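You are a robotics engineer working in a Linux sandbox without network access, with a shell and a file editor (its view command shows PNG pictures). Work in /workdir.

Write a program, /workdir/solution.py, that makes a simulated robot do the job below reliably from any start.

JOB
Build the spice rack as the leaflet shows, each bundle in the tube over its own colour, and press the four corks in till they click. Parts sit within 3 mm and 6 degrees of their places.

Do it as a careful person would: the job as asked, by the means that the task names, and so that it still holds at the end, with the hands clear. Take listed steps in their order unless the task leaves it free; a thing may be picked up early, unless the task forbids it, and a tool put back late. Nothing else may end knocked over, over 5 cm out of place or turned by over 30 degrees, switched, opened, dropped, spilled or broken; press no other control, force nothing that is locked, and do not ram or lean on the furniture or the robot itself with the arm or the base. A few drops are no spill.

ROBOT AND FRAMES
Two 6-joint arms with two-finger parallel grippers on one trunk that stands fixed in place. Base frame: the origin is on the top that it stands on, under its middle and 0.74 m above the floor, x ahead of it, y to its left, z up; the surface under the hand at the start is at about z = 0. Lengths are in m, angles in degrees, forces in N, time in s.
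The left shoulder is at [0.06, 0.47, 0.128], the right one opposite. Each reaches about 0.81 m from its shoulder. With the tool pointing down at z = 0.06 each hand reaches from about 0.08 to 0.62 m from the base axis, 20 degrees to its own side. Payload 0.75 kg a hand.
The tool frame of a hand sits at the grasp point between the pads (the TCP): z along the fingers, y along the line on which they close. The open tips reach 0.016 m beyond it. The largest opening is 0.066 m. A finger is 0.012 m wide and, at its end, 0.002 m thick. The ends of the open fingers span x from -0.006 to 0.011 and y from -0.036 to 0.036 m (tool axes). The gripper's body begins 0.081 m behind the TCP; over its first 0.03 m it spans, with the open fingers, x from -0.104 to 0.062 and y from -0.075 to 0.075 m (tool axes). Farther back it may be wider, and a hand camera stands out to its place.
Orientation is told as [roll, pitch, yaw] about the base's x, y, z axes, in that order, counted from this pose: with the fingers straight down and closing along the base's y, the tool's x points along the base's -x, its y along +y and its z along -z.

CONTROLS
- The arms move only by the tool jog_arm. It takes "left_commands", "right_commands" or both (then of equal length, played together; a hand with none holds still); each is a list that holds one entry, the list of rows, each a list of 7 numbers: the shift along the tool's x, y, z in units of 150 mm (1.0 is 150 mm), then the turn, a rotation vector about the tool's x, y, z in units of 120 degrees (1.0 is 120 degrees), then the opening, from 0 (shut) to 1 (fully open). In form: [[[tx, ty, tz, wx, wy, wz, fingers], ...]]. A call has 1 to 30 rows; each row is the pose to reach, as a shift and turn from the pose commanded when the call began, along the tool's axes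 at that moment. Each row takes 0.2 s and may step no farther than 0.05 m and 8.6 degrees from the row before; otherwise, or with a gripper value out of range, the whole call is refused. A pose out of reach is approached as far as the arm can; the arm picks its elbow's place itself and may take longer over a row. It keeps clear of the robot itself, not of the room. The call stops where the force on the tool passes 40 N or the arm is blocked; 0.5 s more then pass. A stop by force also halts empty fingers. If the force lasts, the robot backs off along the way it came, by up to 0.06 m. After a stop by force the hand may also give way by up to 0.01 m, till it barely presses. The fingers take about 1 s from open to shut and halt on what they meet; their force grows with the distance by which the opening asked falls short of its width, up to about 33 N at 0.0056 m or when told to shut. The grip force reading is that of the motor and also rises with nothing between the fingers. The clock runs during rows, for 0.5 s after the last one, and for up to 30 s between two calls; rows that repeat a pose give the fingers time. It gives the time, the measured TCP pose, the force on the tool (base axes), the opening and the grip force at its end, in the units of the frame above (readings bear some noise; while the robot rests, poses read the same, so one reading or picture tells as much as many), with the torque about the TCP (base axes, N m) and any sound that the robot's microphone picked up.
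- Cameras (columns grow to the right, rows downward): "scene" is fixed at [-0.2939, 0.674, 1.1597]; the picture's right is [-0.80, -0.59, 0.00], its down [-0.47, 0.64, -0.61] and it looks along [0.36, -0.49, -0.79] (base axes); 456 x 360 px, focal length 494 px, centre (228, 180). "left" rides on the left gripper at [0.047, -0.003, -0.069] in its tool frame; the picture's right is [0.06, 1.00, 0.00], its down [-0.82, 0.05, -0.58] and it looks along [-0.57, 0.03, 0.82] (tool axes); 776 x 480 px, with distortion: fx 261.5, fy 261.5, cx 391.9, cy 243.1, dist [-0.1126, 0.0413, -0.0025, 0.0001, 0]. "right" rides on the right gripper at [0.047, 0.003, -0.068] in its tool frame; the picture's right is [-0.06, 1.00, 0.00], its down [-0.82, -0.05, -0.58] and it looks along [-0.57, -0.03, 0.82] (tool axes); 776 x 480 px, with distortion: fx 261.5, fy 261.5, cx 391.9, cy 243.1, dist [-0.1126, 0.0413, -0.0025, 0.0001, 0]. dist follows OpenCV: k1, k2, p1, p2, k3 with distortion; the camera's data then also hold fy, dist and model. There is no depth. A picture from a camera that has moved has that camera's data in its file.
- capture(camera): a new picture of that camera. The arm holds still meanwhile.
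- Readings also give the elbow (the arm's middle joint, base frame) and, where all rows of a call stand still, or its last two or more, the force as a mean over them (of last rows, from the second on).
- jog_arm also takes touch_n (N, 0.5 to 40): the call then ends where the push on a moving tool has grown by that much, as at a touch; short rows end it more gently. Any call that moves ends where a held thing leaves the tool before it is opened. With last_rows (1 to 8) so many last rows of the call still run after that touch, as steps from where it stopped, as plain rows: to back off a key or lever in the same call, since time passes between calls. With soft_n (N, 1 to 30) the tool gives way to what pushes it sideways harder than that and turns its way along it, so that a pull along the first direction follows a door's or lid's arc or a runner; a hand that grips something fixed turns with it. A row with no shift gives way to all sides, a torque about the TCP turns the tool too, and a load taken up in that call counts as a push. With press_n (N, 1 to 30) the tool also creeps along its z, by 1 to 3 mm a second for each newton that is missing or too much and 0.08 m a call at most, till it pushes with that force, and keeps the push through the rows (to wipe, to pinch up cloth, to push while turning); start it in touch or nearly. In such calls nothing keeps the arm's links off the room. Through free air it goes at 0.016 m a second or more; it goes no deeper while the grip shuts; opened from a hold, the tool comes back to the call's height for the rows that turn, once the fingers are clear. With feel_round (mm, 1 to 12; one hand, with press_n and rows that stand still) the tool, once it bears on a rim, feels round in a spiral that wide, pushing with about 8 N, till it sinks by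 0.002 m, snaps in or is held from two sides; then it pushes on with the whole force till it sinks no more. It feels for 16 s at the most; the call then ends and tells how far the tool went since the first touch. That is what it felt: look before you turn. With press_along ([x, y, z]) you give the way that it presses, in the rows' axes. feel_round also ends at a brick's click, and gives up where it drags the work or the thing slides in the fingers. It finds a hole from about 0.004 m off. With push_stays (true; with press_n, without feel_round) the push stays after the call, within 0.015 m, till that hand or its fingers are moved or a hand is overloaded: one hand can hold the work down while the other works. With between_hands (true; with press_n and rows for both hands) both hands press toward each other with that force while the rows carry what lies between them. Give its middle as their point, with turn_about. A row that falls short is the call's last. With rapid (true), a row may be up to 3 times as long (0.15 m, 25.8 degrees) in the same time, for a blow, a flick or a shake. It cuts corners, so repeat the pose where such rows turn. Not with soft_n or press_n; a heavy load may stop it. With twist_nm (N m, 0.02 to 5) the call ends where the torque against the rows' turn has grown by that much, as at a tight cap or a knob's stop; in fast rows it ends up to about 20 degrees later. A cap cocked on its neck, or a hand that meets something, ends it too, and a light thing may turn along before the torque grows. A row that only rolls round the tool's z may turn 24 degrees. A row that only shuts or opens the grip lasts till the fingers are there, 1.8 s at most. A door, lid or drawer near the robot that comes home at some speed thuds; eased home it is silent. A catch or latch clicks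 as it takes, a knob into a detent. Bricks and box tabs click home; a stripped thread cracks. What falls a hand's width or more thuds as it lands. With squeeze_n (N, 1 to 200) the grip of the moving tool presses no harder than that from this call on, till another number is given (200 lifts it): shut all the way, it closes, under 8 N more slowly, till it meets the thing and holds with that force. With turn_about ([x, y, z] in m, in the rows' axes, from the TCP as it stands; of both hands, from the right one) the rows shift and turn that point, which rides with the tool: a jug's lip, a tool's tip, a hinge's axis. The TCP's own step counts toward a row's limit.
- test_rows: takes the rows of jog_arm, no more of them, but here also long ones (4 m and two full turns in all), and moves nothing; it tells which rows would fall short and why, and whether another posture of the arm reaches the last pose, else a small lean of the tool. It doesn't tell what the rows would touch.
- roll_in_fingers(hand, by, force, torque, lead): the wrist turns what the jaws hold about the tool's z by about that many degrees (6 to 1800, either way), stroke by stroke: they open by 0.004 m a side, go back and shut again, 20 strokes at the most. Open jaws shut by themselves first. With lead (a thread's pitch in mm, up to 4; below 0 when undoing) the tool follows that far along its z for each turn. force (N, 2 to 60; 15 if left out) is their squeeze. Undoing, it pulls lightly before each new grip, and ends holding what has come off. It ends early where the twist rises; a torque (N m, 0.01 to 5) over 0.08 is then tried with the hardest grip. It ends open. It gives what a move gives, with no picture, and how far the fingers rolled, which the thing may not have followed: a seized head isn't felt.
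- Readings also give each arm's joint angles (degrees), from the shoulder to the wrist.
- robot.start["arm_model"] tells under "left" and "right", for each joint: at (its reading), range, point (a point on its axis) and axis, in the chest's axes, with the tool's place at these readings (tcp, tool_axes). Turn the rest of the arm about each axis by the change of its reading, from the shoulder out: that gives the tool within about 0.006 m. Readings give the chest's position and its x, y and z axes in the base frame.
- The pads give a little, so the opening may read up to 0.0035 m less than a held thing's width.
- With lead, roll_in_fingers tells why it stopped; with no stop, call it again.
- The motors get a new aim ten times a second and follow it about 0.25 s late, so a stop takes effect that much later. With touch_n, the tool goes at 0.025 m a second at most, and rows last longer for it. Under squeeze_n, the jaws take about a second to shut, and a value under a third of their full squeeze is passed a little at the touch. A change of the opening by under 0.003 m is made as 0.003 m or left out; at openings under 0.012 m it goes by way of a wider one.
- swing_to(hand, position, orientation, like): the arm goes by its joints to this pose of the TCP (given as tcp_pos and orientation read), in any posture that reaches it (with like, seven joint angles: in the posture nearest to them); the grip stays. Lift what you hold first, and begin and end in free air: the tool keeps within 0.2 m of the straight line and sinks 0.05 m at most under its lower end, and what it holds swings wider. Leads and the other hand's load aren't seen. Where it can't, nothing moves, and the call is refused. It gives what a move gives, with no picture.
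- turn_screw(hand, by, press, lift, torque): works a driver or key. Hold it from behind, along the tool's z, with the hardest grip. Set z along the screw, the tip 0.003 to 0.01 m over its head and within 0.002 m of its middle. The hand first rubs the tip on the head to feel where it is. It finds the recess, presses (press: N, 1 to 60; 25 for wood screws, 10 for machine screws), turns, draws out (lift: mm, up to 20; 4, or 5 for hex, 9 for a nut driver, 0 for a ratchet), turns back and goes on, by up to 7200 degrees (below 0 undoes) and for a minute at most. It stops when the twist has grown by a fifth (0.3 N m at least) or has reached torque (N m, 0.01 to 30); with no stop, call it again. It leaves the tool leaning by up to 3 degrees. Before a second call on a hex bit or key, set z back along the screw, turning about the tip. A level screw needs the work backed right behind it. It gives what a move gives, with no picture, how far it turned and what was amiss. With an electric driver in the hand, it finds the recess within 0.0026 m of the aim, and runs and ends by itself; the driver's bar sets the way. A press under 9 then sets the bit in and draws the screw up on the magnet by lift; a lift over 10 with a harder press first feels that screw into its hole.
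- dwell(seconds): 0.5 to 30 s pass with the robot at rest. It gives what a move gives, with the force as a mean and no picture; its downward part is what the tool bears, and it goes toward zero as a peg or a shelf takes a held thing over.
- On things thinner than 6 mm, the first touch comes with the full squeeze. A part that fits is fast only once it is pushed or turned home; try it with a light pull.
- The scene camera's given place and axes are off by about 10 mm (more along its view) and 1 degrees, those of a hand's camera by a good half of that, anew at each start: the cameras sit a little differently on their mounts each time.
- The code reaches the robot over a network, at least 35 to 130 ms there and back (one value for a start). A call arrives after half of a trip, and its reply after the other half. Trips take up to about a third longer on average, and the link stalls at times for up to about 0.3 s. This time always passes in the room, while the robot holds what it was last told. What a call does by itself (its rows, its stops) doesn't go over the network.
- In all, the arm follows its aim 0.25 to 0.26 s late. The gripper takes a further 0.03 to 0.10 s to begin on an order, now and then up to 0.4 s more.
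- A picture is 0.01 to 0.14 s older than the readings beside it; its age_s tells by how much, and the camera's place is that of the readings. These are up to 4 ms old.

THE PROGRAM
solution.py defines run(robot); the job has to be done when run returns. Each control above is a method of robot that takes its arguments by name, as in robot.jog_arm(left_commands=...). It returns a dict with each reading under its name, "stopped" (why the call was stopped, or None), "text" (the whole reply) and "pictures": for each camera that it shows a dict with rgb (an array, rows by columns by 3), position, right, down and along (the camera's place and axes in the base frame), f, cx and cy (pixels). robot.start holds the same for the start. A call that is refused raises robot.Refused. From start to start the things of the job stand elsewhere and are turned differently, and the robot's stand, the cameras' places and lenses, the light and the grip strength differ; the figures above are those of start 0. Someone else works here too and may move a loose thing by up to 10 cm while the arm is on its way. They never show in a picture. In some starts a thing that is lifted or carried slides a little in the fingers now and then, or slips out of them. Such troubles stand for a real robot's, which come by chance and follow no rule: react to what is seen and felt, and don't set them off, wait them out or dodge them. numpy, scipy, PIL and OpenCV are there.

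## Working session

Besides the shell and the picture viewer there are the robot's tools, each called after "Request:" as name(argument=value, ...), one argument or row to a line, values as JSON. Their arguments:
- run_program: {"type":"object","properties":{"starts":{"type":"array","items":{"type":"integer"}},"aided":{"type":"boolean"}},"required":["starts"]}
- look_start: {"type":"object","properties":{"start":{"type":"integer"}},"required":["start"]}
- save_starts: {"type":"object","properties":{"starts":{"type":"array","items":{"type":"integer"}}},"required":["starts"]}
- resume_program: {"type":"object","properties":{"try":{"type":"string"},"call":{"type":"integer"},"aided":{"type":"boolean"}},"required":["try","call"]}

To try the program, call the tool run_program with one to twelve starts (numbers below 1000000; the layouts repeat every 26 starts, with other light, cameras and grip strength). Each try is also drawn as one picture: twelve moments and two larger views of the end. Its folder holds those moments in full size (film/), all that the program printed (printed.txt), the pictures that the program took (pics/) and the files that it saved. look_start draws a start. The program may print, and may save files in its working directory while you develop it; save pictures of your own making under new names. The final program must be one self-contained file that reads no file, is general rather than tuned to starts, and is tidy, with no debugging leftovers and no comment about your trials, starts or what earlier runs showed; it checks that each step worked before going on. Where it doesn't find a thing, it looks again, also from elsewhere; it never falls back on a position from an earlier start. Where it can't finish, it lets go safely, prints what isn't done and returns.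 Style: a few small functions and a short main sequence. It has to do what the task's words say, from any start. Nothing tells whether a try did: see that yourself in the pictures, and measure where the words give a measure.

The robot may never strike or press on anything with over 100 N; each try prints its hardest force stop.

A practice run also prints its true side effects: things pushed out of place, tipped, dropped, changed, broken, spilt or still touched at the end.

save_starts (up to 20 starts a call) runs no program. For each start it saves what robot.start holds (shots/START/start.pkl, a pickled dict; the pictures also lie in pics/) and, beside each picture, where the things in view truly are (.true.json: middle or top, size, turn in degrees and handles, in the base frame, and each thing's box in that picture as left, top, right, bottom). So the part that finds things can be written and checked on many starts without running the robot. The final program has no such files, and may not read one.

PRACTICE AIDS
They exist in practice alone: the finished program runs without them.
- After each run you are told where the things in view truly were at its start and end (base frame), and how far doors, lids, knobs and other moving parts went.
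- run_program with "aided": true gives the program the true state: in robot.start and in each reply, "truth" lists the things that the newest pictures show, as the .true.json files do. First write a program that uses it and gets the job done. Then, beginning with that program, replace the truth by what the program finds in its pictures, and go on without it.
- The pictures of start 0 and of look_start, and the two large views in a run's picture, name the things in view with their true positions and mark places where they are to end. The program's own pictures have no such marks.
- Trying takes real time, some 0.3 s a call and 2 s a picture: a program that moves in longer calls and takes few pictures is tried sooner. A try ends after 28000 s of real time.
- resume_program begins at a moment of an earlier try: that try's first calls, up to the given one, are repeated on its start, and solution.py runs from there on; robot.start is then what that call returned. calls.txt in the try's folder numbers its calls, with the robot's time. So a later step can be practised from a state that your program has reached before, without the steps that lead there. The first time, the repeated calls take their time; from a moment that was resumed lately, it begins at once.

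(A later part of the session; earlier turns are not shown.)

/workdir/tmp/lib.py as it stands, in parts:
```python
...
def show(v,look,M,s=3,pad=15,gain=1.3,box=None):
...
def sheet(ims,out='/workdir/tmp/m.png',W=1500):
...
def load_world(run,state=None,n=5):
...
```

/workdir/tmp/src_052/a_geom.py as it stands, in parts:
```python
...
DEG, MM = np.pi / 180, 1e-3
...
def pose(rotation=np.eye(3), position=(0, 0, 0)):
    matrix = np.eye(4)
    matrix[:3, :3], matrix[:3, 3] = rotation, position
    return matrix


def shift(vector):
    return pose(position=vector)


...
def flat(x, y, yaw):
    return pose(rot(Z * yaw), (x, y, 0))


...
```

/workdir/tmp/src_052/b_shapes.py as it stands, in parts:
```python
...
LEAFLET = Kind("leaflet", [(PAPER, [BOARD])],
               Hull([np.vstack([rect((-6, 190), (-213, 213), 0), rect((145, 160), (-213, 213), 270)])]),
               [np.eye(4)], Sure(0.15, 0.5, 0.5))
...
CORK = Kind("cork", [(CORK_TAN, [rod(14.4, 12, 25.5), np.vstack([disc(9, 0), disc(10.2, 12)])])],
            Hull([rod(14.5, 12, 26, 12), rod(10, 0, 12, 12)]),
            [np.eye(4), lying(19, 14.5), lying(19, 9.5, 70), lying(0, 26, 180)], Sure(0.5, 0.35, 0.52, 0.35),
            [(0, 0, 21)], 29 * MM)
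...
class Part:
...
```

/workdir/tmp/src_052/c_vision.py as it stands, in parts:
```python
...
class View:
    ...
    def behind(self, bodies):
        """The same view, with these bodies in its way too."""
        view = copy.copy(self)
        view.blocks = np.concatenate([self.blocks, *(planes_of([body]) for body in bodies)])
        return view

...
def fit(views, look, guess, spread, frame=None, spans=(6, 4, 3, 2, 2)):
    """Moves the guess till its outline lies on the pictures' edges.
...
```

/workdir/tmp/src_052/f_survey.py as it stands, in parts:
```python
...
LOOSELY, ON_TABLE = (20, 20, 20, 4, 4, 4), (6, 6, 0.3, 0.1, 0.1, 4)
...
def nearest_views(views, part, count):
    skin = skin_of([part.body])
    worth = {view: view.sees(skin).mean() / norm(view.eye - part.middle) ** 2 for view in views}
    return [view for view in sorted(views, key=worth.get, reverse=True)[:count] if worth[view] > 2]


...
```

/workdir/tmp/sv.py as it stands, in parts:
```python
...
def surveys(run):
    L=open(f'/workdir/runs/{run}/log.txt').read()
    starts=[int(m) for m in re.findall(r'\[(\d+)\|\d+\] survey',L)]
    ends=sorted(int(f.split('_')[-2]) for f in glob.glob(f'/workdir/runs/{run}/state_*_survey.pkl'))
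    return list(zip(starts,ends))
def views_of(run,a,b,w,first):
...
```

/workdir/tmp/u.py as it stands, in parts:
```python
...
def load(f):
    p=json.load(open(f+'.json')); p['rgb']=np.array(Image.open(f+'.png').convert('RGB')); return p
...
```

```bash
cd /workdir && cat src/h_work.py
```

```text
# ---------------------------------------------------------------- watching the other hand

SLIPS = [(swivel, 0) for swivel in (0, 3, -3, 6, -6, 10, -10, 15, -15)] + [(0, 7), (0, -7)]
FAINT_GLASS = 0.08  # a fit this poor still shows that a tube stands there, though not exactly where


def lookouts(world, arm, rims, body, swept):
    """Two postures, clear of the swept bodies, that show the rims and the body. The arm goes to one."""
    def clarity(q):
        camera = arm.camera(q - arm.errors[:6])
        own = np.concatenate([blocks, planes_of(arm.fingers(arm.forward(q), WIDE_OPEN))])
        targets = [(ring, np.concatenate([own, planes_of([body])])), *((half, own) for half in halves)]
        seen = [(in_frame(camera, points) & in_sight(camera[:3, 3], points, planes)).mean()
                for points, planes in targets]
        ray = camera[:3, 3] - centre
        ease = (1 - abs(q[3]) / 15) * (1.3 - abs(unit(ray)[2] - 0.65))
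        novelty = min([1] + [0.3 + norm(q - old) for old in world.tried_lookouts])
        return seen[0] * (seen[1] * seen[2] / norm(ray)) ** 0.5 * ease * novelty

    def worth(pair):
        (a, azimuth_a, clarity_a), (b, azimuth_b, clarity_b) = pair
        return clarity_a * clarity_b * min(abs(np.sin(azimuth_a - azimuth_b)), 0.9) / (10 + abs(a - b).sum())

    arm.open_to(WIDE_OPEN)
    other, skin, options = arm.partner, skin_of([body]), []
    halves = np.array_split(skin[np.argsort(skin[:, 2])][::len(skin) // 40 + 1], 2)
    ring = np.vstack([point + disc(17, z, 0, 8) for point in rims for z in (1, 12)])
    blocks = planes_of(world.things() + other.bodies(other.q)[:4])
    centre = (np.mean(rims, 0) + skin.mean(0)) / 2
    distance = 0.13 + 0.5 * norm(np.vstack([skin, rims]) - centre, axis=1).max()
    for azimuth in np.arange(0, 360, 15) * DEG:
        tools = [looking(arm, centre, azimuth, slant * DEG, distance + more, roll)
                 for slant in (35, 45, 55, 65) for more in (0, 0.04, 0.09, 0.15) for roll in (0, np.pi)]
        here = [(q, azimuth, clarity(q)) for q in world.postures(arm, tools, swept)]
        options += sorted(here, key=lambda option: -option[2])[:4]
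    pairs = [(a[0], b[0]) for a, b in sorted(itertools.combinations(options, 2), key=worth, reverse=True)]
    planes = world.obstacles(arm)
    pairs = [pair for pair in pairs[:25] if world.clear_way(arm, pair, planes)] + pairs[25::10]
    for pair in pairs[:6]:
        if world.reach(arm, sorted(pair, key=lambda q: abs(q - arm.q).sum())):
            world.tried_lookouts += pair
            return pair
    raise Trouble("there is nowhere to watch from")


def anchored(world, view):
    """The view, with its camera's pose put right by how it shows the foot."""
    held = [(arm.load.kind.hull, arm.held) for arm in world.arms if arm.load]
    clear = [view.behind(world.things(world.foot) + held)]
    fits = [fit(clear, FOOT.look, world.foot.pose, (1.5, 1.5, 1.5, 0.4, 0.4, 0.4), shift(view.eye), spans)
            for spans in (WIDE_SPANS, WIDE_SPANS[2:])]
    found = max(fits, key=lambda found: found.score)
    if found.score > FOOT.sure.afar:
        view.camera = world.foot.pose @ inv(found.pose) @ view.camera
        view.eye = view.camera[:3, 3]
    return view


def watch(world, arm, postures):
    views = []
    for q in sorted(postures, key=lambda q: abs(q - arm.q).sum()):
        if abs(q - arm.q).max() > 2 * DEG:
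            world.travel(arm, q)
        views.append(world.view(arm))
    return [anchored(world, view) for view in views]


def in_air(look):
    """The look of a part against any background."""
    return [(paint._replace(edge=OWN) if paint.mean and paint.edge != HAZY else paint, pieces)
            for paint, pieces in look]


def measure_held(world, arm, views):
    """Finds how the part sits in the fingers, where it may swivel or slide. Tells whether it showed."""
    arm.check_hold()
    kind, fits = arm.load.kind, []
    views = [view.behind(world.things()) for view in views]
    for swivel, slide in SLIPS:
        guess = arm.tool @ pose(rot(Y * swivel * DEG)) @ inv(arm.grip) @ shift(Z * slide * MM)
        found = fit(views, in_air(kind.look), guess, (3, 2, 3, 2, 4, 2), arm.tool, WIDE_SPANS[1:])
        turned = norm(rotvec(inv(found.pose) @ arm.held)) / DEG
        fits.append((found.score - 0.004 * turned, found))
        if fits[-1][0] > 0.75:
            break
    merit, found = max(fits, key=lambda pair: pair[0])
    if merit > kind.sure.nearby:
        arm.grip = inv(found.pose) @ arm.tool
    return merit > kind.sure.nearby


def rims_of(world, seat):
    """The first rims that the seat's part meets, as (the part that has it, its point on that part)."""
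    if seat.kind is POST:
        return [(world.foot, np.array([seat.x, 0, 33]) * MM)]
    if seat.kind is RAIL:
        return [(world.built[POST, x], Z * 0.1) for x in POST_HOLES]
    if seat.kind is TUBE:
        rail = world.built[RAIL, 0]
        return [(rail, np.array([seat.x * np.sign(rail.pose[:, 0] @ world.foot.pose[:, 0]), 0, 15]) * MM)]
    return [(world.built[TUBE, seat.x], Z * 0.16)]


def measure_seat(world, arm, views, seat, goal):
    """The goal, put right by where the pictures show the rims."""
    rims = []
    for guide, point in rims_of(world, seat):
        clear = [view.behind([(arm.load.kind.hull, arm.held), *world.things(guide)]) for view in views]
        sway = 0.4 if guide.kind is FOOT else 1
        seen = fit(clear, guide.kind.look, guide.pose, (2, 2, 1.5, sway, sway, 0.5),
                   shift(move(guide.pose, point)))
        if seen.score < (FAINT_GLASS if guide.kind is TUBE else guide.kind.sure.nearby):
            guide.doubted = guide is not world.foot
            raise Trouble(f"the {guide.kind.name} is no longer where it stood")
        rims.append(move(seen.pose if seen.score > guide.kind.sure.nearby else guide.pose, point))
    turn = np.arctan(np.tan(bearing(rims[1] - rims[0]) - bearing(goal[:, 0]))) if len(rims) > 1 else 0
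    return pose(rot(Z * turn) @ goal[:3, :3], np.mean(rims, 0) - Z * gate_heights(seat)[0])


# ---------------------------------------------------------------- picking and placing

STIRRED_IN = (POST, RAIL, TUBE)


def approach(world, plan):
    world.park(plan.arm.partner)
    plan.arm.open_to(WIDE_OPEN)
    world.travel(plan.arm, plan.above)


def seize(plan, where):
    """Shuts the fingers on the part at this pose."""
    arm, grasp = plan.arm, where @ plan.grip
    arm.open_to(plan.opening)
    arm.steer(shift(Z * 0.03) @ grasp, 0.0012, pace=0.008)
    arm.steer(grasp, 0.0015, 2)
    arm.open_to(0, squeeze_n=200)
    arm.load, arm.grip = plan.part, inv(where) @ shift(Z * (arm.tool - grasp)[2, 3]) @ grasp


def pick(world, plan):
    arm, part = plan.arm, plan.part
    approach(world, plan)
    view = world.view(arm)
    part.pose, score, _ = fit([view.behind(world.things(part))], part.kind.look, plan.lying,
                              (3, 3, 0.3, 0.1, 0.1, 2), shift(part.middle))
    if score < part.kind.sure.nearby:
        world.close_ups = [view]
        raise Trouble(f"the {part.kind.name} is no longer where it lay")
    seize(plan, part.pose)
    if not -0.0055 < arm.width - part.kind.width < 0.003:
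        let_go(arm, part.pose)
        raise Trouble(f"the {part.kind.name} could not be gripped")
    arm.glide(shift(Z * RISE) @ part.pose @ plan.grip)


def tool_over(arm, goal, height):
    return shift(Z * height) @ goal @ arm.grip


def carry(world, arm, goal, entry):
    path = strain(arm, way_in(arm.grip, goal, entry))[1]
    if not path:
        raise Trouble(f"the {arm.side} arm cannot bring the {arm.load.kind.name} there")
    world.travel(arm, path[0])
    return path


def lift(arm):
    """Raises the hand a little, if the arm reaches that far."""
    with contextlib.suppress(Trouble):
        arm.glide(shift(Z * 0.03) @ arm.tool)


def let_go(arm, where):
    part, arm.load = arm.load, None
    part.pose = where
    arm.open_to(release_opening(part.kind))
    arm.glide(arm.tool @ shift(-Z * BACK_OFF))
    lift(arm)


def lay_down(world, arm, goal):
    """Lays the held part on the table. If it has swivelled in the fingers, the hand stops short of that."""
    goal = shift(Z * max(0.003 - skin_of([(HAND, goal @ arm.grip)])[:, 2].min(), 0)) @ goal
    carry(world, arm, goal, RISE - HOVER)
    arm.steer(tool_over(arm, goal, 0.012), 0.002, pace=0.006)
    arm.glide(tool_over(arm, goal, -0.001), 0.002)
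    let_go(arm, goal)


def height_over(arm, goal):
    return (arm.held - goal)[2, 3]


def lower(arm, goal, height):
    """Lowers the part toward this height over its goal as far as it goes, stirring it where it binds."""
    while (now := height_over(arm, goal)) > max(height, 0) + 0.002:
        target = max(now - 0.012, height)
        enough = 0.6 * now + 0.4 * target
        arm.glide(tool_over(arm, goal, target), 0.003)
        if height_over(arm, goal) > max(enough, 0.003):
            arm.stir(shift(Z * max(now - 0.008, target)) @ goal, 0.003)
        if height_over(arm, goal) > enough:
            break


def peck(arm, goal, height):
    """Feels, with a growing touch, for the rim this far over the goal. Tells whether the part went in."""
    arm.steer(tool_over(arm, goal, height + 0.005), tries=2)
    for depth in (0.004, 0.009, 0.014):
        arm.stir(shift(Z * (height - depth)) @ goal, 0.004)
        if height_over(arm, goal) < height - 0.0065:
            return True
    return False


def leant_goal(arm, goal, height):
    """The goal tipped about the fingers' closing line, to the side that suits the arm."""
    def cost(angle):
        return strain(arm, [tool_over(arm, tipped[angle], height)])[0] - abs(angle)

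    tipped = {angle: goal @ pose(rot(arm.grip[:3, 1] * angle * DEG)) for angle in (12, -12, 0)}
    return tipped[min(tipped, key=cost)]


def dip(arm, goal, height):
    """Like a peck, but edge first and then set upright: a loose tube would only follow the stirring."""
    leant = leant_goal(arm, goal, height)
    low_side = unit(leant[:3, 2] * (1, 1, 0))
    arm.steer(tool_over(arm, shift(-0.003 * low_side) @ leant, height + 0.006), tries=2)
    arm.stir(shift(0.002 * low_side + Z * (height - 0.007)) @ leant, 0.003)
    inside = height_over(arm, goal) < height - 0.004
    if inside:
        arm.glide(tool_over(arm, goal, height - 0.007), 0.001)
    return inside


def sink(arm, goal, heights):
    """Lowers a part that is past its first rim, through any further rims at these heights."""
    for height in heights:
        lower(arm, goal, height + 0.008)
        for stray in np.linspace(0, 0.003, 8):
            aside = shift(CHANCE.normal(0, stray, 3) * (1, 1, 0))
            if height_over(arm, goal) > height + 0.016 or peck(arm, aside @ goal, height):
                break
    lower(arm, goal, -0.002)


def insert(world, arm, seat, goal, spots):
    """Brings the held part into its seat; where it lands on the rim, lifts it and measures anew.

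    A tube that is through the rail is never drawn back, for the rail would come along.
    Gives the goal as measured and the last views from before the part went in."""
    rim, *further = gate_heights(seat)
    enter = peck if seat.kind in STIRRED_IN else dip
    for _ in range(8):
        views = watch(world, arm.partner, spots)
        if not measure_held(world, arm, views):
            raise Trouble(f"the {seat.kind.name} cannot be made out in the fingers")
        goal = measure_seat(world, arm, views, seat, goal)
        if min(abs(arm.onward(tool_over(arm, goal, height), arm.q)[4]) for height in (0, rim)) < 12 * DEG:
            raise Trouble(f"the {seat.kind.name} has swivelled too far in the fingers")
        if enter(arm, goal, rim):
            sink(arm, goal, further)
            if seat.kind in (POST, RAIL, CORK):
                measure_held(world, arm, watch(world, arm.partner, spots))
        off = abs(arm.held - goal)[:3, 3] * (0.5, 0.5, 1)
        if arm.clicked or off.max() < (rim - 0.015 if further else 0.35 * rim):
            return goal, views
        arm.glide(shift(Z * (rim + 0.008 - height_over(arm, goal))) @ arm.tool, 0.004)
        arm.steer(tool_over(arm, goal, rim + 0.014), 0.002)
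    raise Trouble(f"the {seat.kind.name} does not go in")


def colour_change(points, before, view):
    """How much the view's colours at these points differ from those of an earlier view from there."""
    earlier, points = min(before, key=lambda old: norm(old.eye - view.eye)), points[view.sees(points)]
    if len(points) < 3:
        return 0
    old, new = (colour_logs(remap(one.rgb, one.pixel(points)[None]))[0] for one in (earlier, view))
    return np.median(norm((new - old) * (1, 1, 0.3), axis=1))


def seen_seated(world, part, seat, before, after):
    """Whether the views show the part in its seat. Behind glass, a bundle shows by its colour alone."""
    glass = [guide for guide, _ in rims_of(world, seat) if guide.kind is TUBE]
    views = [view.behind(world.things(part, *glass)) for view in after]
    if part.kind in BUNDLES.values():
        points = move(part.pose, np.vstack([disc(2, z, 0, 4) for z in range(25, 132, 3)]))
        return max(colour_change(points, before, view) for view in views) > 0.055
    found = fit(views, in_air(part.kind.look), part.pose, (2, 2, 2, 2, 2, 1), shift(part.middle))
    return found.score > part.kind.sure.seated


def hover(world, arm, seat, goal, path):
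    """Holds the part just over its seat and brings the other hand up. Gives that hand's lookouts."""
    entry = gate_heights(seat)[0]
    rims = [move(guide.pose, point) for guide, point in rims_of(world, seat)]
    if seat.kind not in STIRRED_IN:
        rims.append(rims[0] - Z * 0.03)  # a tube shows best by its band
        path = [*path, arm.onward(tool_over(arm, leant_goal(arm, goal, entry), entry), arm.q)]
    arm.steer(tool_over(arm, goal, entry + 0.014), 0.002)
    swept = [body for q in path for body in arm.bodies(q)]
    return lookouts(world, arm.partner, rims, (seat.kind.hull, arm.held), swept)


def place(world, plan):
    """Seats the held part. Where that is not seen to have worked, the part stays in doubt."""
    arm, part, seat, goal = plan.arm, plan.part, plan.seat, plan.goal
    path = carry(world, arm, goal, gate_heights(seat)[0])
    arm.heard, before = "", None
    with contextlib.suppress(Lost):
        spots = hover(world, arm, seat, goal, path)
        goal, before = insert(world, arm, seat, goal, spots)
    world.built[seat.kind, seat.x] = part
    part.home, part.doubted, part.clicked = True, True, arm.clicked
    let_go(arm, shift(Z * (seat.home - seat.release) * MM) @ goal)
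    if not before or "thud" in arm.heard \
            or not seen_seated(world, part, seat, before, watch(world, arm.partner, spots)):
        raise Trouble(f"the {part.kind.name} may have missed its seat")
    part.doubted, world.tried_lookouts = False, []


def transfer(world, plan):
    pick(world, plan)
    if plan.seat:
        place(world, plan)
    else:
        lay_down(world, plan.arm, plan.goal)


def ways_to_press(world, top):
    """The ways to set the shut fingertips on this point, the easiest first: arm, tool pose, posture above."""
    ways = []
    for arm, tilt, roll in itertools.product(world.arms, (0, 10, 20, 30), (0, np.pi)):
        axes = leaning(bearing(top - arm.shoulder), tilt * DEG, roll)
        tool = pose(axes, top - axes[:, 2] * 0.016)
        cost, path = strain(arm, [shift(Z * 0.04) @ tool, tool])
        if path:
            cost += crowding(arm, path[:1], 0, planes_of(world.things())) + tilt / 40
            cost += abs(path[0] - arm.q).max() / 2 + CHANCE.random() * world.setbacks
            ways.append((cost, arm, tool, path[0]))
    return [way[1:] for way in sorted(ways, key=lambda way: way[0])]


def press(world, cork):
    """Presses the cork with the shut fingertips, harder and harder, till it clicks."""
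    top = move(cork.pose, Z * 0.027)
    for (arm, tool, above), slant in zip(ways_to_press(world, top), (0, 0.25, -0.25)):
        world.park(arm.partner)
        world.travel(arm, above)
        arm.open_to(0, squeeze_n=200)
        arm.steer(shift(Z * 0.005) @ tool)
        arm.heard = ""
        arm.glide(shift(-Z * 0.002) @ tool, 0.002)
        for force in range(4, 21, 2):
            if not (arm.clicked or arm.reply["stopped"]):
                arm.push(top, force * (slant * unit((top - arm.shoulder) * (1, 1, 0)) - Z))
        arm.push(top, 0 * Z)
        arm.glide(shift(Z * 0.04) @ tool)
        if arm.clicked:
            cork.clicked = True
            return
    cork.doubted = True
    raise Trouble("a cork does not click")


def put_back(world, arm):
    """Lays the held part where it was taken, or else on a free spot."""
    lift(arm)
    for spot in [arm.load.pose, *free_spots(world, arm.load)[:300:5]]:
        with contextlib.suppress(Trouble):
            if arm.holding:
                lay_down(world, arm, spot)


def free_hands(world):
    """Empties and parks both hands. Tells whether they are empty."""
    for arm in sorted(world.arms, key=lambda arm: arm.holding):
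        if arm.holding:
            put_back(world, arm)
        if not arm.holding:
            arm.load = None
            world.park(arm)
    return not any(arm.holding for arm in world.arms)


def uncork(world, x):
    """Takes a doubtful cork off its tube by feel, however it sits there, and lays it on the table."""
    cork, row = world.built[CORK, x], world.foot.pose[:, 0]
    plan = cheapest(option._replace(cost=option.cost + 20 * abs((option.lying @ option.grip)[:, 1] @ row))
                    for option in pick_options(world, cork, [(0, 0, 27)]))
    if plan:
        approach(world, plan)
        seize(plan._replace(opening=0.058), plan.lying)
        del world.built[CORK, x]
        cork.home, cork.pose = False, shift(Z * 0.008)
        cork.pose = free_spots(world, cork)[0]
        if not plan.arm.holding:
            let_go(plan.arm, cork.pose)
        free_hands(world)
```

```bash
cd /workdir && cat src/e_world.py tmp/lib.py dbg/rel.py; ls runs | tail -20
```

```text
# ---------------------------------------------------------------- moving about and looking

SIGHT_LINE = 12 * DEG


class World:
    """The arms, what is known to be on the table, and safe ways among it all."""

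    def __init__(self, robot):
        self.robot, self.arms = robot, [Arm(robot, side) for side in ("left", "right")]
        self.arms[0].partner, self.arms[1].partner = self.arms[::-1]
        self.fixed = [(TRUNK, np.eye(4))] + [(ARM_BASE, shift(arm.shoulder)) for arm in self.arms]
        self.unseen = [(UNSEEN, np.eye(4))]
        self.parts, self.foot, self.sightings, self.built = [], None, [], {}
        self.strip, self.setbacks, self.close_ups, self.tried_lookouts = None, 0, [], []

    def things(self, *without):
        held = [arm.load for arm in self.arms]
        return self.fixed + [part.body for part in self.parts if part not in (*without, *held)]

    def obstacles(self, arm, avoid=()):
        other = arm.partner
        return planes_of([*self.things(), *self.unseen, *other.bodies(other.q), *avoid, (TABLE, np.eye(4))])

    def detours(self, arm, goal):
        """Lists of postures to go by: none, then over either end, then ever more at random."""
        def over(q, height):
            return [arm.follow(shift(Z * height) @ arm.forward(q), q)] if height else []

        for first, last in sorted(itertools.product((0, 0.05, 0.1, 0.16), repeat=2), key=sum):
            yield over(arm.q, first) + over(goal, last)
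        for spread in np.linspace(0.4, 2, 100):
            noise = CHANCE.normal((0, -0.2, -0.1, 0, 0, 0), (0.2, 0.2, 0.2, 0.3, 0.4, 0.4), (3, 6)) * spread
            vias = np.clip(np.linspace(arm.q, goal, 3) + noise, *(arm.limits + [[0.1], [-0.1]]))
            yield from ([vias[1]], [vias[0], vias[2]])

    def clear_way(self, arm, stops, planes, margin=0.03):
        """Whether the way by these postures has room all round; near its ends, as much as there."""
        def room(q):
            return gap(arm.bodies(q), planes)

        ends = [(q, room(q) - 0.003) for q in (stops[0], stops[-1])]
        way = np.vstack([np.linspace(a, b, int(abs(b - a) @ [40, 40, 35, 15, 20, 10]) + 3)[1:]
                         for a, b in zip(stops, stops[1:])])
        return all(room(q) > min(margin, *(there + margin * abs(q - end).max() for end, there in ends))
                   for q in CHANCE.permutation(way))

    def route(self, arm, goal):
        planes = self.obstacles(arm)
        for margin in (0.03, 0.015):
            for vias in self.detours(arm, goal):
                if all(q is not None and abs(q[4]) > 14 * DEG for q in vias) \
                        and self.clear_way(arm, [arm.q, *vias, goal], planes, margin):
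                    return [*vias, goal]
        raise Trouble(f"the {arm.side} arm finds no free way")

    def travel(self, arm, goal):
        for _ in range(3):
            if all(arm.swing(q) for q in self.route(arm, goal)):
                return
        raise Trouble(f"the {arm.side} arm will not go there")

    def postures(self, arm, tools, avoid=()):
        """The postures for these tool poses that have room and keep the wrist well bent."""
        planes = self.obstacles(arm, avoid)
        for tool in tools:
            for q in sorted(arm.postures(tool), key=lambda q: abs(q[3])):
                if abs(q[4]) > 15 * DEG and gap(arm.bodies(q), planes) > 0.025:
                    yield q

    def reach(self, arm, postures):
        """Goes to the first of these postures that there is a way to. Tells whether there was one."""
        for q in itertools.islice(postures, 6):
            with contextlib.suppress(Trouble):
                self.travel(arm, q)
                return True
        return False

    def park(self, arm):
        side = np.sign(arm.shoulder[1])
        tools = [pose(DOWN, (0.25, side * y, z)) for y in (0.4, 0.5) for z in (0.25, 0.32)]
        if norm((arm.tool - tools[0])[:3]) > 0.1:
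            self.reach(arm, self.postures(arm, tools))

    def view(self, arm):
        """A new picture from this hand, once it has come to rest."""
        arm.call("dwell", seconds=0.8)
        return self.view_of(arm, arm.call("capture", camera=arm.side)["pictures"][arm.side])

    def view_of(self, arm, picture):
        other = arm.partner
        hands = planes_of(arm.fingers(arm.tool, arm.width) + other.bodies(other.q)[:4])
        hands[..., 3] -= 0.007 if self.unseen else 0.002
        view = View(picture, arm.camera(arm.read), hands, arm.table_colour)
        view.arm, view.read = arm, arm.read
        return view


def looking(arm, point, azimuth, slant, distance, roll=0):
    """The tool pose from which the hand's camera looks at the point."""
    axes = leaning(azimuth, slant, roll)
    return pose(axes @ rot(Y * SIGHT_LINE), point - axes[:, 2] * distance) @ shift(-arm.mount[:3, 3])
import glob,pickle,time,sys
for _f in sorted(glob.glob('/workdir/src/*.py')): exec(compile(open(_f).read(),_f,'exec'))
np.set_printoptions(precision=2,suppress=True,linewidth=170)
def show(v,look,M,s=3,pad=15,gain=1.3,box=None):
    ol=v.outline(look,M)
    if not ol: return np.zeros((20,20,3),np.uint8)
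    uv=np.vstack([o[2] for o in ol]); h,w=v.rgb.shape[:2]
    x0,y0=np.maximum(uv.min(0)-pad,0).astype(int); x1,y1=np.minimum(uv.max(0)+pad,(w,h)).astype(int)
    if box: x0,y0,x1,y1=box
    im=cv2.resize(np.clip(v.rgb[y0:y1,x0:x1]*gain,0,255).astype(np.uint8),None,fx=s,fy=s,interpolation=cv2.INTER_CUBIC)
    for a,b in uv[::1 if s>=2 else 2]: cv2.circle(im,(int((a-x0+.5)*s),int((b-y0+.5)*s)),0 if s<4 else 1,(0,255,255),-1)
    return im
def sheet(ims,out='/workdir/tmp/m.png',W=1500):
    from PIL import Image
    x=y=hh=0; pl=[]
    for im in ims:
        if x+im.shape[1]>W and x: x=0; y+=hh+3; hh=0
        pl.append((x,y,im)); x+=im.shape[1]+3; hh=max(hh,im.shape[0])
    S=Image.new('RGB',(W,y+hh))
    for x,y,im in pl: S.paste(Image.fromarray(im),(x,y))
    S.save(out)
def datasets(pat='runs/012_start*/log.pkl'):
    for f in sorted(glob.glob('/workdir/'+pat)):
        st,F,cal,LOG=pickle.load(open(f,'rb'))
        tf=[t for l in LOG[:10] for t in l['truth'] if 'foot' in t['name']][0]; d=np.r_[F[:2,3]-tf['centre'][:2],0]
        yield f.split('/')[3],st,F,cal,LOG,d
def fingers(T,w): return [(FINGER,T@pose(rot(Z*a))@shift(Y*w/2)) for a in(0,np.pi)]
def view(l,col=None,extra=[]):
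    b=planes_of(fingers(l['T'][l['side']],l['w'][l['side']])+extra); b[...,3]-=.003
    return View(l['pic'],l['C'],b,col)
class FakeRobot:
    class Refused(Exception): pass
    def __init__(s,start): s.start=start
def restore(world,l):
    for a,r,w in zip(world.arms,l['read'],l['w']): a.read=r; a.width=w
    arm=[a for a in world.arms if a.side==l['side']][0]
    return arm,world.view_of(arm,l['pic'])
def load_world(run,state=None,n=5):
    f=sorted(glob.glob(f'/workdir/runs/{run}*/state_*.pkl'),key=lambda f:int(f.split('_')[-2]))[-1] if state is None else glob.glob(f'/workdir/runs/{run}*/state_{state}_*.pkl')[0]
    n=int(f.split('/')[3].split('start')[1].split('_')[0])%26
    world=World(FakeRobot(pickle.load(open(f'/workdir/shots/{n}/start.pkl','rb'))))
    d=pickle.load(open(f,'rb')); K={k.name:k for k in [FOOT,LEAFLET]+[k for k,_ in KIT]}
    world.parts=[Part(K[n],p,h) for n,p,h in d['parts']]; world.foot=world.parts[0]; world.unseen=world.unseen if d['unseen'] else []
    world.built={(K[k],x):world.parts[i] for (k,x),i in d.get('built',{}).items()}
    for a,v,l in zip(world.arms,d['arms'],d['loads']): vars(a).update(v); a.load=None if l is None else world.parts[l]
    return world
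def pic_path(run,tag):
    d=glob.glob(f'/workdir/runs/{run}*')[0]
    caps=[int(l.split()[0]) for l in open(d+'/calls.txt') if 'capture' in l]
    mine=sorted(glob.glob(d+'/p*_*.pkl'),key=lambda f:int(f.split('/p')[-1].split('_')[0])); pngs=sorted([f for f in glob.glob(d+'/pics/*.png') if '/000_' not in f],key=lambda f:int(f.split('/')[-1].split('_')[0]))
    return pngs[len(pngs)-len(mine)+mine.index(f'{d}/p{tag}.pkl')] if mine else f'{d}/pics/{tag}.png'
def load_pic(run,tag):
    import json
    f=pic_path(run,tag); p=json.load(open(f[:-3]+'json')); p['rgb']=cv2.imread(f)[...,::-1]; return p
def load_fit(run,n):
    vs,name,guess,spread,frame,M=pickle.load(open(sorted(glob.glob(f'/workdir/runs/{run}*/fit{n:03d}.pkl'))[0],'rb')); K={k.name:k for k in [FOOT,LEAFLET]+[k for k,_ in KIT]}
    return [View(load_pic(run,t),c,b,col) for t,c,b,col in vs],K[name],guess,spread,frame,M
def pic_view(world,run,tag):
    p=load_pic(run,tag); arm=world.arms['right' in tag]; T=camera_pose(p)@inv(arm.mount)
    arm.read=min(arm.postures(T,-1),key=lambda q:abs(q[3])); return world.view_of(arm,p)
def truth_world(n):
    import json
    T={}
    for f in glob.glob(f'/workdir/shots/{n}/pics/*.true.json'):
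        for t in json.load(open(f))['things']: T[(t['name'],tuple(t['centre']))]=t
    w=World(FakeRobot(pickle.load(open(f'/workdir/shots/{n}/start.pkl','rb')))); w.unseen=[]
    K={'basalt foot':FOOT,'rack post':POST,'rack rail':RAIL,'spice tube':TUBE,'tube cork':CORK,**{k.name:k for k in BUNDLES.values()}}
    for (name,c),t in sorted(T.items()):
        k=K[name]; yaw=t['yaw']*DEG-(np.pi/2 if t['tilt']==90 else 0)
        p=Part(k,flat(0,0,yaw)@k.rests[0],k is FOOT); p.pose=shift(np.r_[np.array(c[:2])-p.middle[:2],0])@p.pose
        w.parts.append(p)
        if k is FOOT: w.foot=p
    t=max([p for p in w.parts if p.kind is TUBE],key=lambda p:p.middle[0])
    w.parts.append(Part(LEAFLET,flat(t.middle[0]+.073,t.middle[1]+.25,0),True))
    across=skin_of([p.body for p in w.parts])[:,1]; w.strip=across.min()-.04,across.max()+.04
    return w
_let_go=let_go
DONE=[]
def let_go(arm, where):
    if arm.load and arm.load.kind is CORK and where[2,3]>0.1 and len(DONE)<6 and (STATE.setdefault('k',0)%2==0 or len(DONE)>=3):
        DONE.append(1); STATE['force']=True
        mode=len(DONE)%3
        try:
            if mode==1:
                say('TEST nominal')
            else:
                ang=CHANCE.choice([-1,1])*(30 if mode==2 else 22)*DEG
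                side=unit(CHANCE.normal(0,1,3)*(1,1,0))*(.004 if mode==2 else .006)
                say('TEST askew',ang/DEG,side*1000)
                arm.glide(tool_over(arm,where,.03),.004)
                g=where@shift(Z*.013)@pose(rot(arm.grip[:3,1]*ang))@shift(-Z*.013)
                arm.steer(tool_over(arm,shift(side)@g,.03)); arm.glide(tool_over(arm,shift(side)@g,.016),.003)
        except Trouble as e: say('TEST trouble',e)
    if where[2,3]>0.1 and arm.load.kind is CORK: STATE['k']=STATE.get('k',0)+1
    _let_go(arm,where)
_ss=seen_seated
def seen_seated(*a):
    r=_ss(*a)
    if STATE.pop('force',False): say('TEST seated',r); return False
    return r
_wrap('uncork')
def _run(robot):
    world=World(robot); STATE['world']=world; calibrate(world); survey(world)
    steps=leaflet_steps(world); del steps[-2]
    try: work(world,steps)
    except Trouble as e: print(e)
052_start101
052_start102
052_start103
052_start104
052_start105
052_start106
052_start107
052_start108
052_start109
052_start110
052_start111
053_start106
054_start101
054_start103
054_start104
054_start106
055_start101
055_start103
055_start106
055_start108
```

```bash
cd /workdir && cat > tmp/ck.py <<'EOF'
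import sys
__name__='x'
exec(open('/workdir/tmp/sv.py').read())
def every_rest(part):
    for rest in part.kind.rests:
        for yaw in np.arange(0,360,30 if abs(rest[2,2])<.9 else 360)*DEG:
            t=Part(part.kind,flat(0,0,yaw)@rest)
            yield shift((part.middle-t.middle)*(1,1,0))@t.pose
run=sys.argv[1]; ims=[]
lim=int(sys.argv[2]) if len(sys.argv)>2 else 99
for i,(a,b) in enumerate(surveys(run)[:lim]):
    w=load_world(run,b); views=views_of(run,a,b,w,i==0)
    fixed=[p for p in w.parts if p.home]
    views=[v.behind([p.body for p in fixed if p.kind is not LEAFLET]) for v in views]
    for p in w.parts:
        if p.kind is CORK and not p.home:
            near=nearest_views(views,p,3); t=time.time()
            res={}
            for g in every_rest(p):
                f=fit(near,CORK.look,g,(6,6,.3,.1,.1,15),shift(p.middle))
                k=round(f.pose[2,2],1)
                if f.score>res.get(k,(0,))[0]: res[k]=(f.score,f.pose)
            s0=fit(near[:2],CORK.look,p.pose,ON_TABLE,shift(p.middle)).score
            best=max(res.values(),key=lambda r:r[0])
            print(run,i,(p.middle*1000).round()[:2],'was',round(p.pose[2,2],1),round(s0,2),{float(k)+0:round(float(v[0]),2) for k,v in res.items()},round(time.time()-t,1),flush=True)
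            if best[1][2,2]<.9 or p.pose[2,2]<.9 or s0<.5:
                for v in near[:2]:
                    ims.append(show(v,CORK.look,best[1],2,10))
pickle.dump(ims,open(f'/workdir/tmp/ck_{run}.pkl','wb'))
EOF
nproc; for r in 101 103 106 108; do python tmp/ck.py 055_start$r > tmp/ck_$r.txt 2>&1 & done; wait; cat tmp/ck_10?.txt | cut -c1-130
```

```text
2
055_start101 0 [ 524. -210.] was 1.0 0.91 {1.0: 0.95, 0.0: 0.67, 0.3: 0.66, -1.0: 0.46} 1.2
055_start101 0 [228.   4.] was 1.0 0.92 {1.0: 0.96, 0.0: 0.56, 0.3: 0.57, -1.0: 0.54} 1.1
055_start101 0 [ 367. -349.] was 1.0 0.93 {1.0: 0.97, 0.0: 0.5, 0.3: 0.63, -1.0: 0.42} 1.5
055_start101 0 [258. 383.] was 1.0 0.8 {1.0: 0.84, 0.0: 0.48, 0.3: 0.53, -1.0: 0.53} 1.2
055_start101 1 [228.   4.] was 1.0 1.0 {1.0: 0.95, 0.0: 0.51, 0.3: 0.52, -1.0: 0.46} 0.7
055_start101 1 [ 524. -210.] was 1.0 0.96 {1.0: 0.95, 0.0: 0.59, 0.3: 0.65, -1.0: 0.52} 1.1
055_start101 1 [ 367. -349.] was 1.0 0.85 {1.0: 0.94, 0.0: 0.52, 0.3: 0.58, -1.0: 0.42} 1.1
055_start101 1 [203. 303.] was 1.0 0.54 {1.0: 0.57, 0.0: 0.84, 0.3: 0.6, -1.0: 0.38} 0.8
055_start101 2 [228.   4.] was 1.0 0.98 {1.0: 0.94, 0.0: 0.49, 0.3: 0.53, -1.0: 0.49} 0.8
055_start101 2 [ 524. -210.] was 1.0 0.95 {1.0: 0.96, 0.0: 0.6, 0.3: 0.69, -1.0: 0.5} 1.1
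055_start101 2 [ 367. -349.] was 1.0 0.86 {1.0: 0.91, 0.0: 0.53, 0.3: 0.61, -1.0: 0.36} 1.3
055_start101 2 [203. 303.] was 0.0 0.83 {1.0: 0.49, 0.0: 0.85, 0.3: 0.58, -1.0: 0.37} 1.0
055_start101 3 [ 524. -210.] was 1.0 0.94 {1.0: 0.94, 0.0: 0.64, 0.3: 0.59, -1.0: 0.46} 1.0
055_start101 3 [200. -79.] was 1.0 0.91 {1.0: 0.81, 0.0: 0.55, 0.3: 0.53, -1.0: 0.37} 1.1
055_start101 3 [202. 303.] was 1.0 0.46 {1.0: 0.49, 0.0: 0.86, 0.3: 0.58, -1.0: 0.42} 0.9
055_start101 4 [ 524. -210.] was 1.0 0.94 {1.0: 0.92, 0.0: 0.58, 0.3: 0.6, -1.0: 0.48} 1.2
055_start101 4 [200. -79.] was 1.0 0.89 {1.0: 0.75, 0.0: 0.52, 0.3: 0.55, -1.0: 0.34} 1.0
055_start101 4 [202. 301.] was 0.3 0.5 {1.0: 0.48, 0.0: 0.83, 0.3: 0.54, -1.0: 0.38} 1.0
055_start101 5 [ 524. -210.] was 1.0 0.9 {1.0: 0.95, 0.0: 0.57, 0.3: 0.62, -1.0: 0.53} 1.0
055_start101 5 [217. -79.] was 1.0 0.41 {1.0: 0.38, 0.0: 0.92, 0.3: 0.52, -1.0: 0.37} 1.2
055_start101 6 [ 524. -210.] was 1.0 1.0 {1.0: 0.94, 0.0: 0.62, 0.3: 0.63, -1.0: 0.5} 0.5
055_start101 6 [218. -79.] was 0.0 0.95 {1.0: 0.43, 0.0: 0.91, 0.3: 0.53, -1.0: 0.34} 0.9
055_start101 7 [ 524. -210.] was 1.0 0.88 {1.0: 0.89, 0.0: 0.58, 0.3: 0.61, -1.0: 0.49} 0.7
055_start101 7 [199. -79.] was 1.0 0.89 {1.0: 0.85, 0.0: 0.48, 0.3: 0.5, -1.0: 0.31} 0.7
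055_start101 8 [ 524. -211.] was 1.0 0.9 {1.0: 0.92, 0.0: 0.58, 0.3: 0.65, -1.0: 0.43} 0.8
055_start101 8 [205. -74.] was 0.3 0.83 {1.0: 0.51, 0.0: 0.68, 0.3: 0.73, -1.0: 0.32} 0.8
055_start101 9 [205. -69.] was 1.0 0.59 {1.0: 0.5, 0.0: 0.67, 0.3: 0.7, -1.0: 0.28} 0.7
055_start101 9 [ 254. -186.] was -1.0 0.41 {1.0: 0.37, 0.0: 0.55, 0.3: 0.87, -1.0: 0.37} 0.9
055_start101 10 [206. -73.] was 0.3 0.8 {1.0: 0.51, 0.0: 0.71, 0.3: 0.74, -1.0: 0.3} 0.9
055_start101 10 [ 249. -189.] was 1.0 0.35 {1.0: 0.46, 0.0: 0.53, 0.3: 0.86, -1.0: 0.35} 0.8
055_start101 11 [200. -41.] was 1.0 0.84 {1.0: 0.85, 0.0: 0.52, 0.3: 0.48, -1.0: 0.38} 0.8
055_start101 11 [ 249. -189.] was 1.0 0.42 {1.0: 0.38, 0.0: 0.52, 0.3: 0.88, -1.0: 0.35} 0.7
055_start103 0 [ 355. -403.] was 1.0 0.75 {1.0: 0.74, 0.0: 0.58, 0.3: 0.61, -1.0: 0.49} 1.2
055_start103 0 [ 577. -309.] was 1.0 0.89 {1.0: 0.8, 0.0: 0.69, 0.3: 0.76, -1.0: 0.62} 1.1
055_start103 0 [471.  91.] was 1.0 0.87 {1.0: 0.87, 0.0: 0.71, 0.3: 0.79, -1.0: 0.7} 0.8
055_start103 0 [284. 323.] was 1.0 0.86 {1.0: 0.79, 0.0: 0.42, 0.3: 0.48, -1.0: 0.36} 1.2
055_start103 1 [202.  81.] was 1.0 0.74 {1.0: 0.72, 0.0: 0.51, 0.3: 0.5, -1.0: 0.45} 0.9
055_start103 1 [ 577. -309.] was 1.0 0.82 {1.0: 0.77, 0.0: 0.68, 0.3: 0.78, -1.0: 0.62} 1.1
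055_start103 1 [ 355. -403.] was 1.0 0.87 {1.0: 0.85, 0.0: 0.53, 0.3: 0.58, -1.0: 0.44} 1.0
055_start103 1 [471.  91.] was 1.0 0.83 {1.0: 0.83, 0.0: 0.48, 0.3: 0.64, -1.0: 0.3} 0.7
055_start103 2 [ 355. -403.] was 1.0 0.97 {1.0: 0.78, 0.0: 0.56, 0.3: 0.55, -1.0: 0.42} 1.1
055_start103 2 [203.  80.] was 1.0 0.88 {1.0: 0.88, 0.0: 0.52, 0.3: 0.52, -1.0: 0.45} 0.9
055_start103 2 [471.  91.] was 1.0 0.83 {1.0: 0.81, 0.0: 0.49, 0.3: 0.6, -1.0: 0.36} 1.1
055_start103 3 [199.  80.] was 1.0 0.82 {1.0: 0.72, 0.0: 0.5, 0.3: 0.51, -1.0: 0.45} 1.3
055_start103 3 [471.  91.] was 1.0 0.67 {1.0: 0.72, 0.0: 0.52, 0.3: 0.57, -1.0: 0.32} 0.9
055_start103 4 [200.  79.] was 1.0 0.76 {1.0: 0.74, 0.0: 0.55, 0.3: 0.48, -1.0: 0.44} 0.9
055_start103 4 [471.  91.] was 1.0 0.75 {1.0: 0.71, 0.0: 0.49, 0.3: 0.64, -1.0: 0.35} 0.9
055_start103 5 [199.  81.] was 1.0 0.79 {1.0: 0.8, 0.0: 0.49, 0.3: 0.51, -1.0: 0.37} 0.9
055_start103 5 [471.  91.] was 1.0 0.67 {1.0: 0.67, 0.0: 0.51, 0.3: 0.56, -1.0: 0.3} 0.9
055_start103 6 [471.  91.] was 1.0 0.64 {1.0: 0.76, 0.0: 0.47, 0.3: 0.61, -1.0: 0.34} 0.9
055_start103 6 [189.  87.] was 1.0 0.42 {1.0: 0.38, 0.0: 0.5, 0.3: 0.82, -1.0: 0.38} 1.0
055_start103 7 [191.  86.] was 0.3 0.81 {1.0: 0.35, 0.0: 0.55, 0.3: 0.82, -1.0: 0.41} 0.8
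055_start103 7 [471.  91.] was 1.0 0.76 {1.0: 0.75, 0.0: 0.48, 0.3: 0.68, -1.0: 0.34} 0.8
055_start106 0 [ 557. -214.] was 1.0 0.98 {1.0: 0.91, 0.0: 0.89, 0.3: 0.95, -1.0: 0.56} 0.9
055_start106 0 [ 303. -428.] was 1.0 0.93 {1.0: 0.86, 0.0: 0.53, 0.3: 0.56, -1.0: 0.52} 1.1
055_start106 0 [401. 423.] was 1.0 0.89 {1.0: 0.96, 0.0: 0.47, 0.3: 0.55, -1.0: 0.58} 1.2
055_start106 0 [213. 184.] was 1.0 0.82 {1.0: 0.77, 0.0: 0.52, 0.3: 0.5, -1.0: 0.51} 1.0
055_start106 1 [ 441. -320.] was 1.0 0.98 {1.0: 0.95, 0.0: 0.59, 0.3: 0.69, -1.0: 0.44} 1.1
055_start106 1 [ 303. -428.] was 1.0 0.94 {1.0: 0.83, 0.0: 0.53, 0.3: 0.62, -1.0: 0.5} 1.1
055_start106 1 [ 557. -214.] was 1.0 0.89 {1.0: 0.88, 0.0: 0.88, 0.3: 0.88, -1.0: 0.73} 0.7
055_start106 1 [213. 184.] was 1.0 0.67 {1.0: 0.69, 0.0: 0.45, 0.3: 0.47, -1.0: 0.36} 1.2
055_start106 2 [ 303. -428.] was 1.0 0.94 {1.0: 0.84, 0.0: 0.54, 0.3: 0.57, -1.0: 0.5} 1.2
055_start106 2 [ 559. -215.] was 1.0 0.86 {1.0: 0.95, 0.0: 0.82, 0.3: 0.84, -1.0: 0.64} 0.9
055_start106 2 [201. 167.] was 1.0 0.72 {1.0: 0.74, 0.0: 0.47, 0.3: 0.48, -1.0: 0.31} 1.8
055_start106 3 [ 557. -214.] was 1.0 0.87 {1.0: 0.84, 0.0: 0.87, 0.3: 0.84, -1.0: 0.69} 0.7
055_start106 3 [215. 167.] was 0.0 0.49 {1.0: 0.31, 0.0: 0.43, 0.3: 0.75, -1.0: 0.36} 1.2
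055_start106 4 [ 557. -214.] was 1.0 0.84 {1.0: 0.83, 0.0: 0.83, 0.3: 0.82, -1.0: 0.56} 0.9
055_start106 4 [214. 168.] was 0.3 0.84 {1.0: 0.3, 0.0: 0.43, 0.3: 0.7, -1.0: 0.32} 1.1
055_start106 5 [320. 240.] was 1.0 0.78 {1.0: 0.77, 0.0: 0.45, 0.3: 0.48, -1.0: 0.52} 0.8
055_start106 5 [216. 166.] was 0.3 0.44 {1.0: 0.29, 0.0: 0.44, 0.3: 0.78, -1.0: 0.36} 1.4
055_start106 6 [ 408. -344.] was -1.0 1.0 {1.0: 0.32, 0.0: 0.51, 0.3: 0.41, -1.0: 0.98} 1.0
055_start106 6 [213. 166.] was 1.0 0.37 {1.0: 0.3, 0.0: 0.45, 0.3: 0.75, -1.0: 0.33} 1.0
055_start106 7 [ 409. -344.] was -1.0 0.9 {1.0: 0.29, 0.0: 0.48, 0.3: 0.44, -1.0: 0.93} 0.8
055_start106 7 [215. 168.] was 0.0 0.43 {1.0: 0.33, 0.0: 0.44, 0.3: 0.74, -1.0: 0.34} 0.9
055_start106 8 [ 408. -344.] was -1.0 0.91 {1.0: 0.32, 0.0: 0.52, 0.3: 0.4, -1.0: 0.91} 0.8
055_start106 8 [219. 170.] was 1.0 0.33 {1.0: 0.35, 0.0: 0.46, 0.3: 0.75, -1.0: 0.36} 0.8
055_start106 9 [ 408. -344.] was -1.0 0.99 {1.0: 0.3, 0.0: 0.47, 0.3: 0.41, -1.0: 0.95} 0.9
055_start106 9 [216. 168.] was 0.0 0.52 {1.0: 0.31, 0.0: 0.47, 0.3: 0.73, -1.0: 0.37} 1.0
055_start106 10 [ 408. -344.] was -1.0 0.99 {1.0: 0.34, 0.0: 0.48, 0.3: 0.42, -1.0: 0.97} 0.8
055_start106 10 [214. 168.] was 0.3 0.84 {1.0: 0.31, 0.0: 0.46, 0.3: 0.75, -1.0: 0.38} 0.7
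055_start106 11 [ 408. -344.] was -1.0 0.97 {1.0: 0.31, 0.0: 0.45, 0.3: 0.41, -1.0: 0.95} 0.8
055_start106 11 [202. 158.] was 1.0 0.76 {1.0: 0.7, 0.0: 0.42, 0.3: 0.47, -1.0: 0.26} 0.8
055_start106 12 [ 394. -370.] was -1.0 0.48 {1.0: 0.43, 0.0: 0.57, 0.3: 0.95, -1.0: 0.41} 0.8
055_start108 0 [ 223. -221.] was 1.0 1.0 {1.0: 0.99, 0.0: 0.5, 0.3: 0.52, -1.0: 0.56} 0.8
055_start108 0 [ 596. -413.] was 1.0 0.93 {1.0: 0.93, 0.0: 0.93, 0.3: 0.91, -1.0: 0.64} 0.9
055_start108 0 [290. 372.] was 1.0 0.73 {1.0: 0.61, 0.0: 0.42, 0.3: 0.45, -1.0: 0.25} 1.5
055_start108 0 [ 387. -504.] was 1.0 0.94 {1.0: 1.0, 0.0: 0.68, 0.3: 0.83, -1.0: 0.76} 0.7
055_start108 1 [ 387. -504.] was 1.0 0.87 {1.0: 0.68, 0.0: 0.55, 0.3: 0.58, -1.0: 0.44} 1.1
055_start108 1 [ 594. -412.] was 1.0 0.9 {1.0: 0.87, 0.0: 0.77, 0.3: 0.87, -1.0: 0.55} 1.1
055_start108 1 [290. 372.] was 1.0 0.71 {1.0: 0.59, 0.0: 0.46, 0.3: 0.44, -1.0: 0.25} 1.2
055_start108 1 [178.  72.] was -0.0 0.65 {1.0: 0.28, 0.0: 0.51, 0.3: 0.35, -1.0: 0.29} 1.2
055_start108 2 [ 261. -240.] was 1.0 0.87 {1.0: 0.56, 0.0: 0.5, 0.3: 0.46, -1.0: 0.37} 1.1
055_start108 2 [290. 372.] was 1.0 0.67 {1.0: 0.54, 0.0: 0.42, 0.3: 0.45, -1.0: 0.25} 1.1
055_start108 2 [177.  72.] was -0.0 0.55 {1.0: 0.23, 0.0: 0.49, 0.3: 0.35, -1.0: 0.29} 1.5
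055_start108 3 [371. 131.] was 1.0 0.53 {1.0: 0.39, 0.0: 0.48, 0.3: 0.51, -1.0: 0.58} 1.3
055_start108 3 [177.  72.] was -0.0 0.55 {1.0: 0.24, 0.0: 0.55, 0.3: 0.41, -1.0: 0.33} 1.2
055_start108 4 [376. 131.] was -1.0 0.76 {1.0: 0.37, 0.0: 0.45, 0.3: 0.5, -1.0: 0.59} 1.1
055_start108 4 [177.  72.] was 0.0 0.58 {1.0: 0.26, 0.0: 0.45, 0.3: 0.37, -1.0: 0.28} 1.2
055_start108 5 [375. 131.] was -1.0 0.71 {1.0: 0.38, 0.0: 0.48, 0.3: 0.53, -1.0: 0.58} 1.1
055_start108 5 [199.  81.] was 1.0 0.44 {1.0: 0.47, 0.0: 0.48, 0.3: 0.44, -1.0: 0.37} 1.1
055_start108 6 [372. 131.] was 1.0 0.51 {1.0: 0.48, 0.0: 0.5, 0.3: 0.5, -1.0: 0.52} 0.9
055_start108 6 [203.  81.] was 1.0 0.48 {1.0: 0.46, 0.0: 0.49, 0.3: 0.46, -1.0: 0.39} 0.8
055_start108 7 [371. 131.] was 1.0 0.53 {1.0: 0.45, 0.0: 0.49, 0.3: 0.5, -1.0: 0.61} 0.8
055_start108 7 [197.  70.] was 1.0 0.43 {1.0: 0.48, 0.0: 0.53, 0.3: 0.47, -1.0: 0.36} 0.8
055_start108 8 [375. 132.] was -1.0 0.7 {1.0: 0.41, 0.0: 0.48, 0.3: 0.52, -1.0: 0.59} 0.8
055_start108 8 [198.  72.] was 1.0 0.45 {1.0: 0.45, 0.0: 0.49, 0.3: 0.44, -1.0: 0.38} 0.9
055_start108 9 [376. 132.] was -1.0 0.81 {1.0: 0.43, 0.0: 0.47, 0.3: 0.54, -1.0: 0.6} 0.9
055_start108 9 [198.  79.] was 1.0 0.42 {1.0: 0.49, 0.0: 0.49, 0.3: 0.45, -1.0: 0.39} 1.1
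055_start108 10 [198.  79.] was 1.0 0.47 {1.0: 0.5, 0.0: 0.46, 0.3: 0.46, -1.0: 0.37} 0.9
055_start108 10 [373. 130.] was -1.0 0.75 {1.0: 0.45, 0.0: 0.47, 0.3: 0.5, -1.0: 0.61} 0.7
055_start108 11 [395. 272.] was 0.3 0.45 {1.0: 0.53, 0.0: 0.56, 0.3: 0.67, -1.0: 0.34} 0.9
055_start108 12 [394. 271.] was 0.3 0.61 {1.0: 0.48, 0.0: 0.52, 0.3: 0.61, -1.0: 0.34} 0.8
```

```bash
cd /workdir && python - <<'EOF'
exec(open('/workdir/tmp/lib.py').read())
ims=pickle.load(open('tmp/ck_055_start108.pkl','rb'))
sheet([cv2.resize(i,None,fx=1.5,fy=1.5) for i in ims])
EOF
grep -n "Setback\|TEST" runs/055_start108/printed.txt | head -40; tail -25 runs/055_start108/printed.txt | cut -c1-200
```

```text
1:Setback: the cork may have missed its seat.
2:Setback: the cork may have missed its seat.
3:Setback: the cork may have missed its seat.
4:Setback: the cork is no longer where it lay.
5:Setback: the cork may have missed its seat.
6:Setback: the cork cannot be made out in the fingers.
7:Setback: the cork may have missed its seat.
8:Setback: the cork is no longer where it lay.
9:Setback: the cork may have missed its seat.
10:Setback: the cork is no longer where it lay.
11:Setback: the cork is no longer where it lay.
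12:Setback: the cork is no longer where it lay.
Setback: the cork may have missed its seat.
Setback: the cork may have missed its seat.
Setback: the cork may have missed its seat.
Setback: the cork is no longer where it lay.
Setback: the cork may have missed its seat.
Setback: the cork cannot be made out in the fingers.
Setback: the cork may have missed its seat.
Setback: the cork is no longer where it lay.
Setback: the cork may have missed its seat.
Setback: the cork is no longer where it lay.
Setback: the cork is no longer where it lay.
Setback: the cork is no longer where it lay.
```

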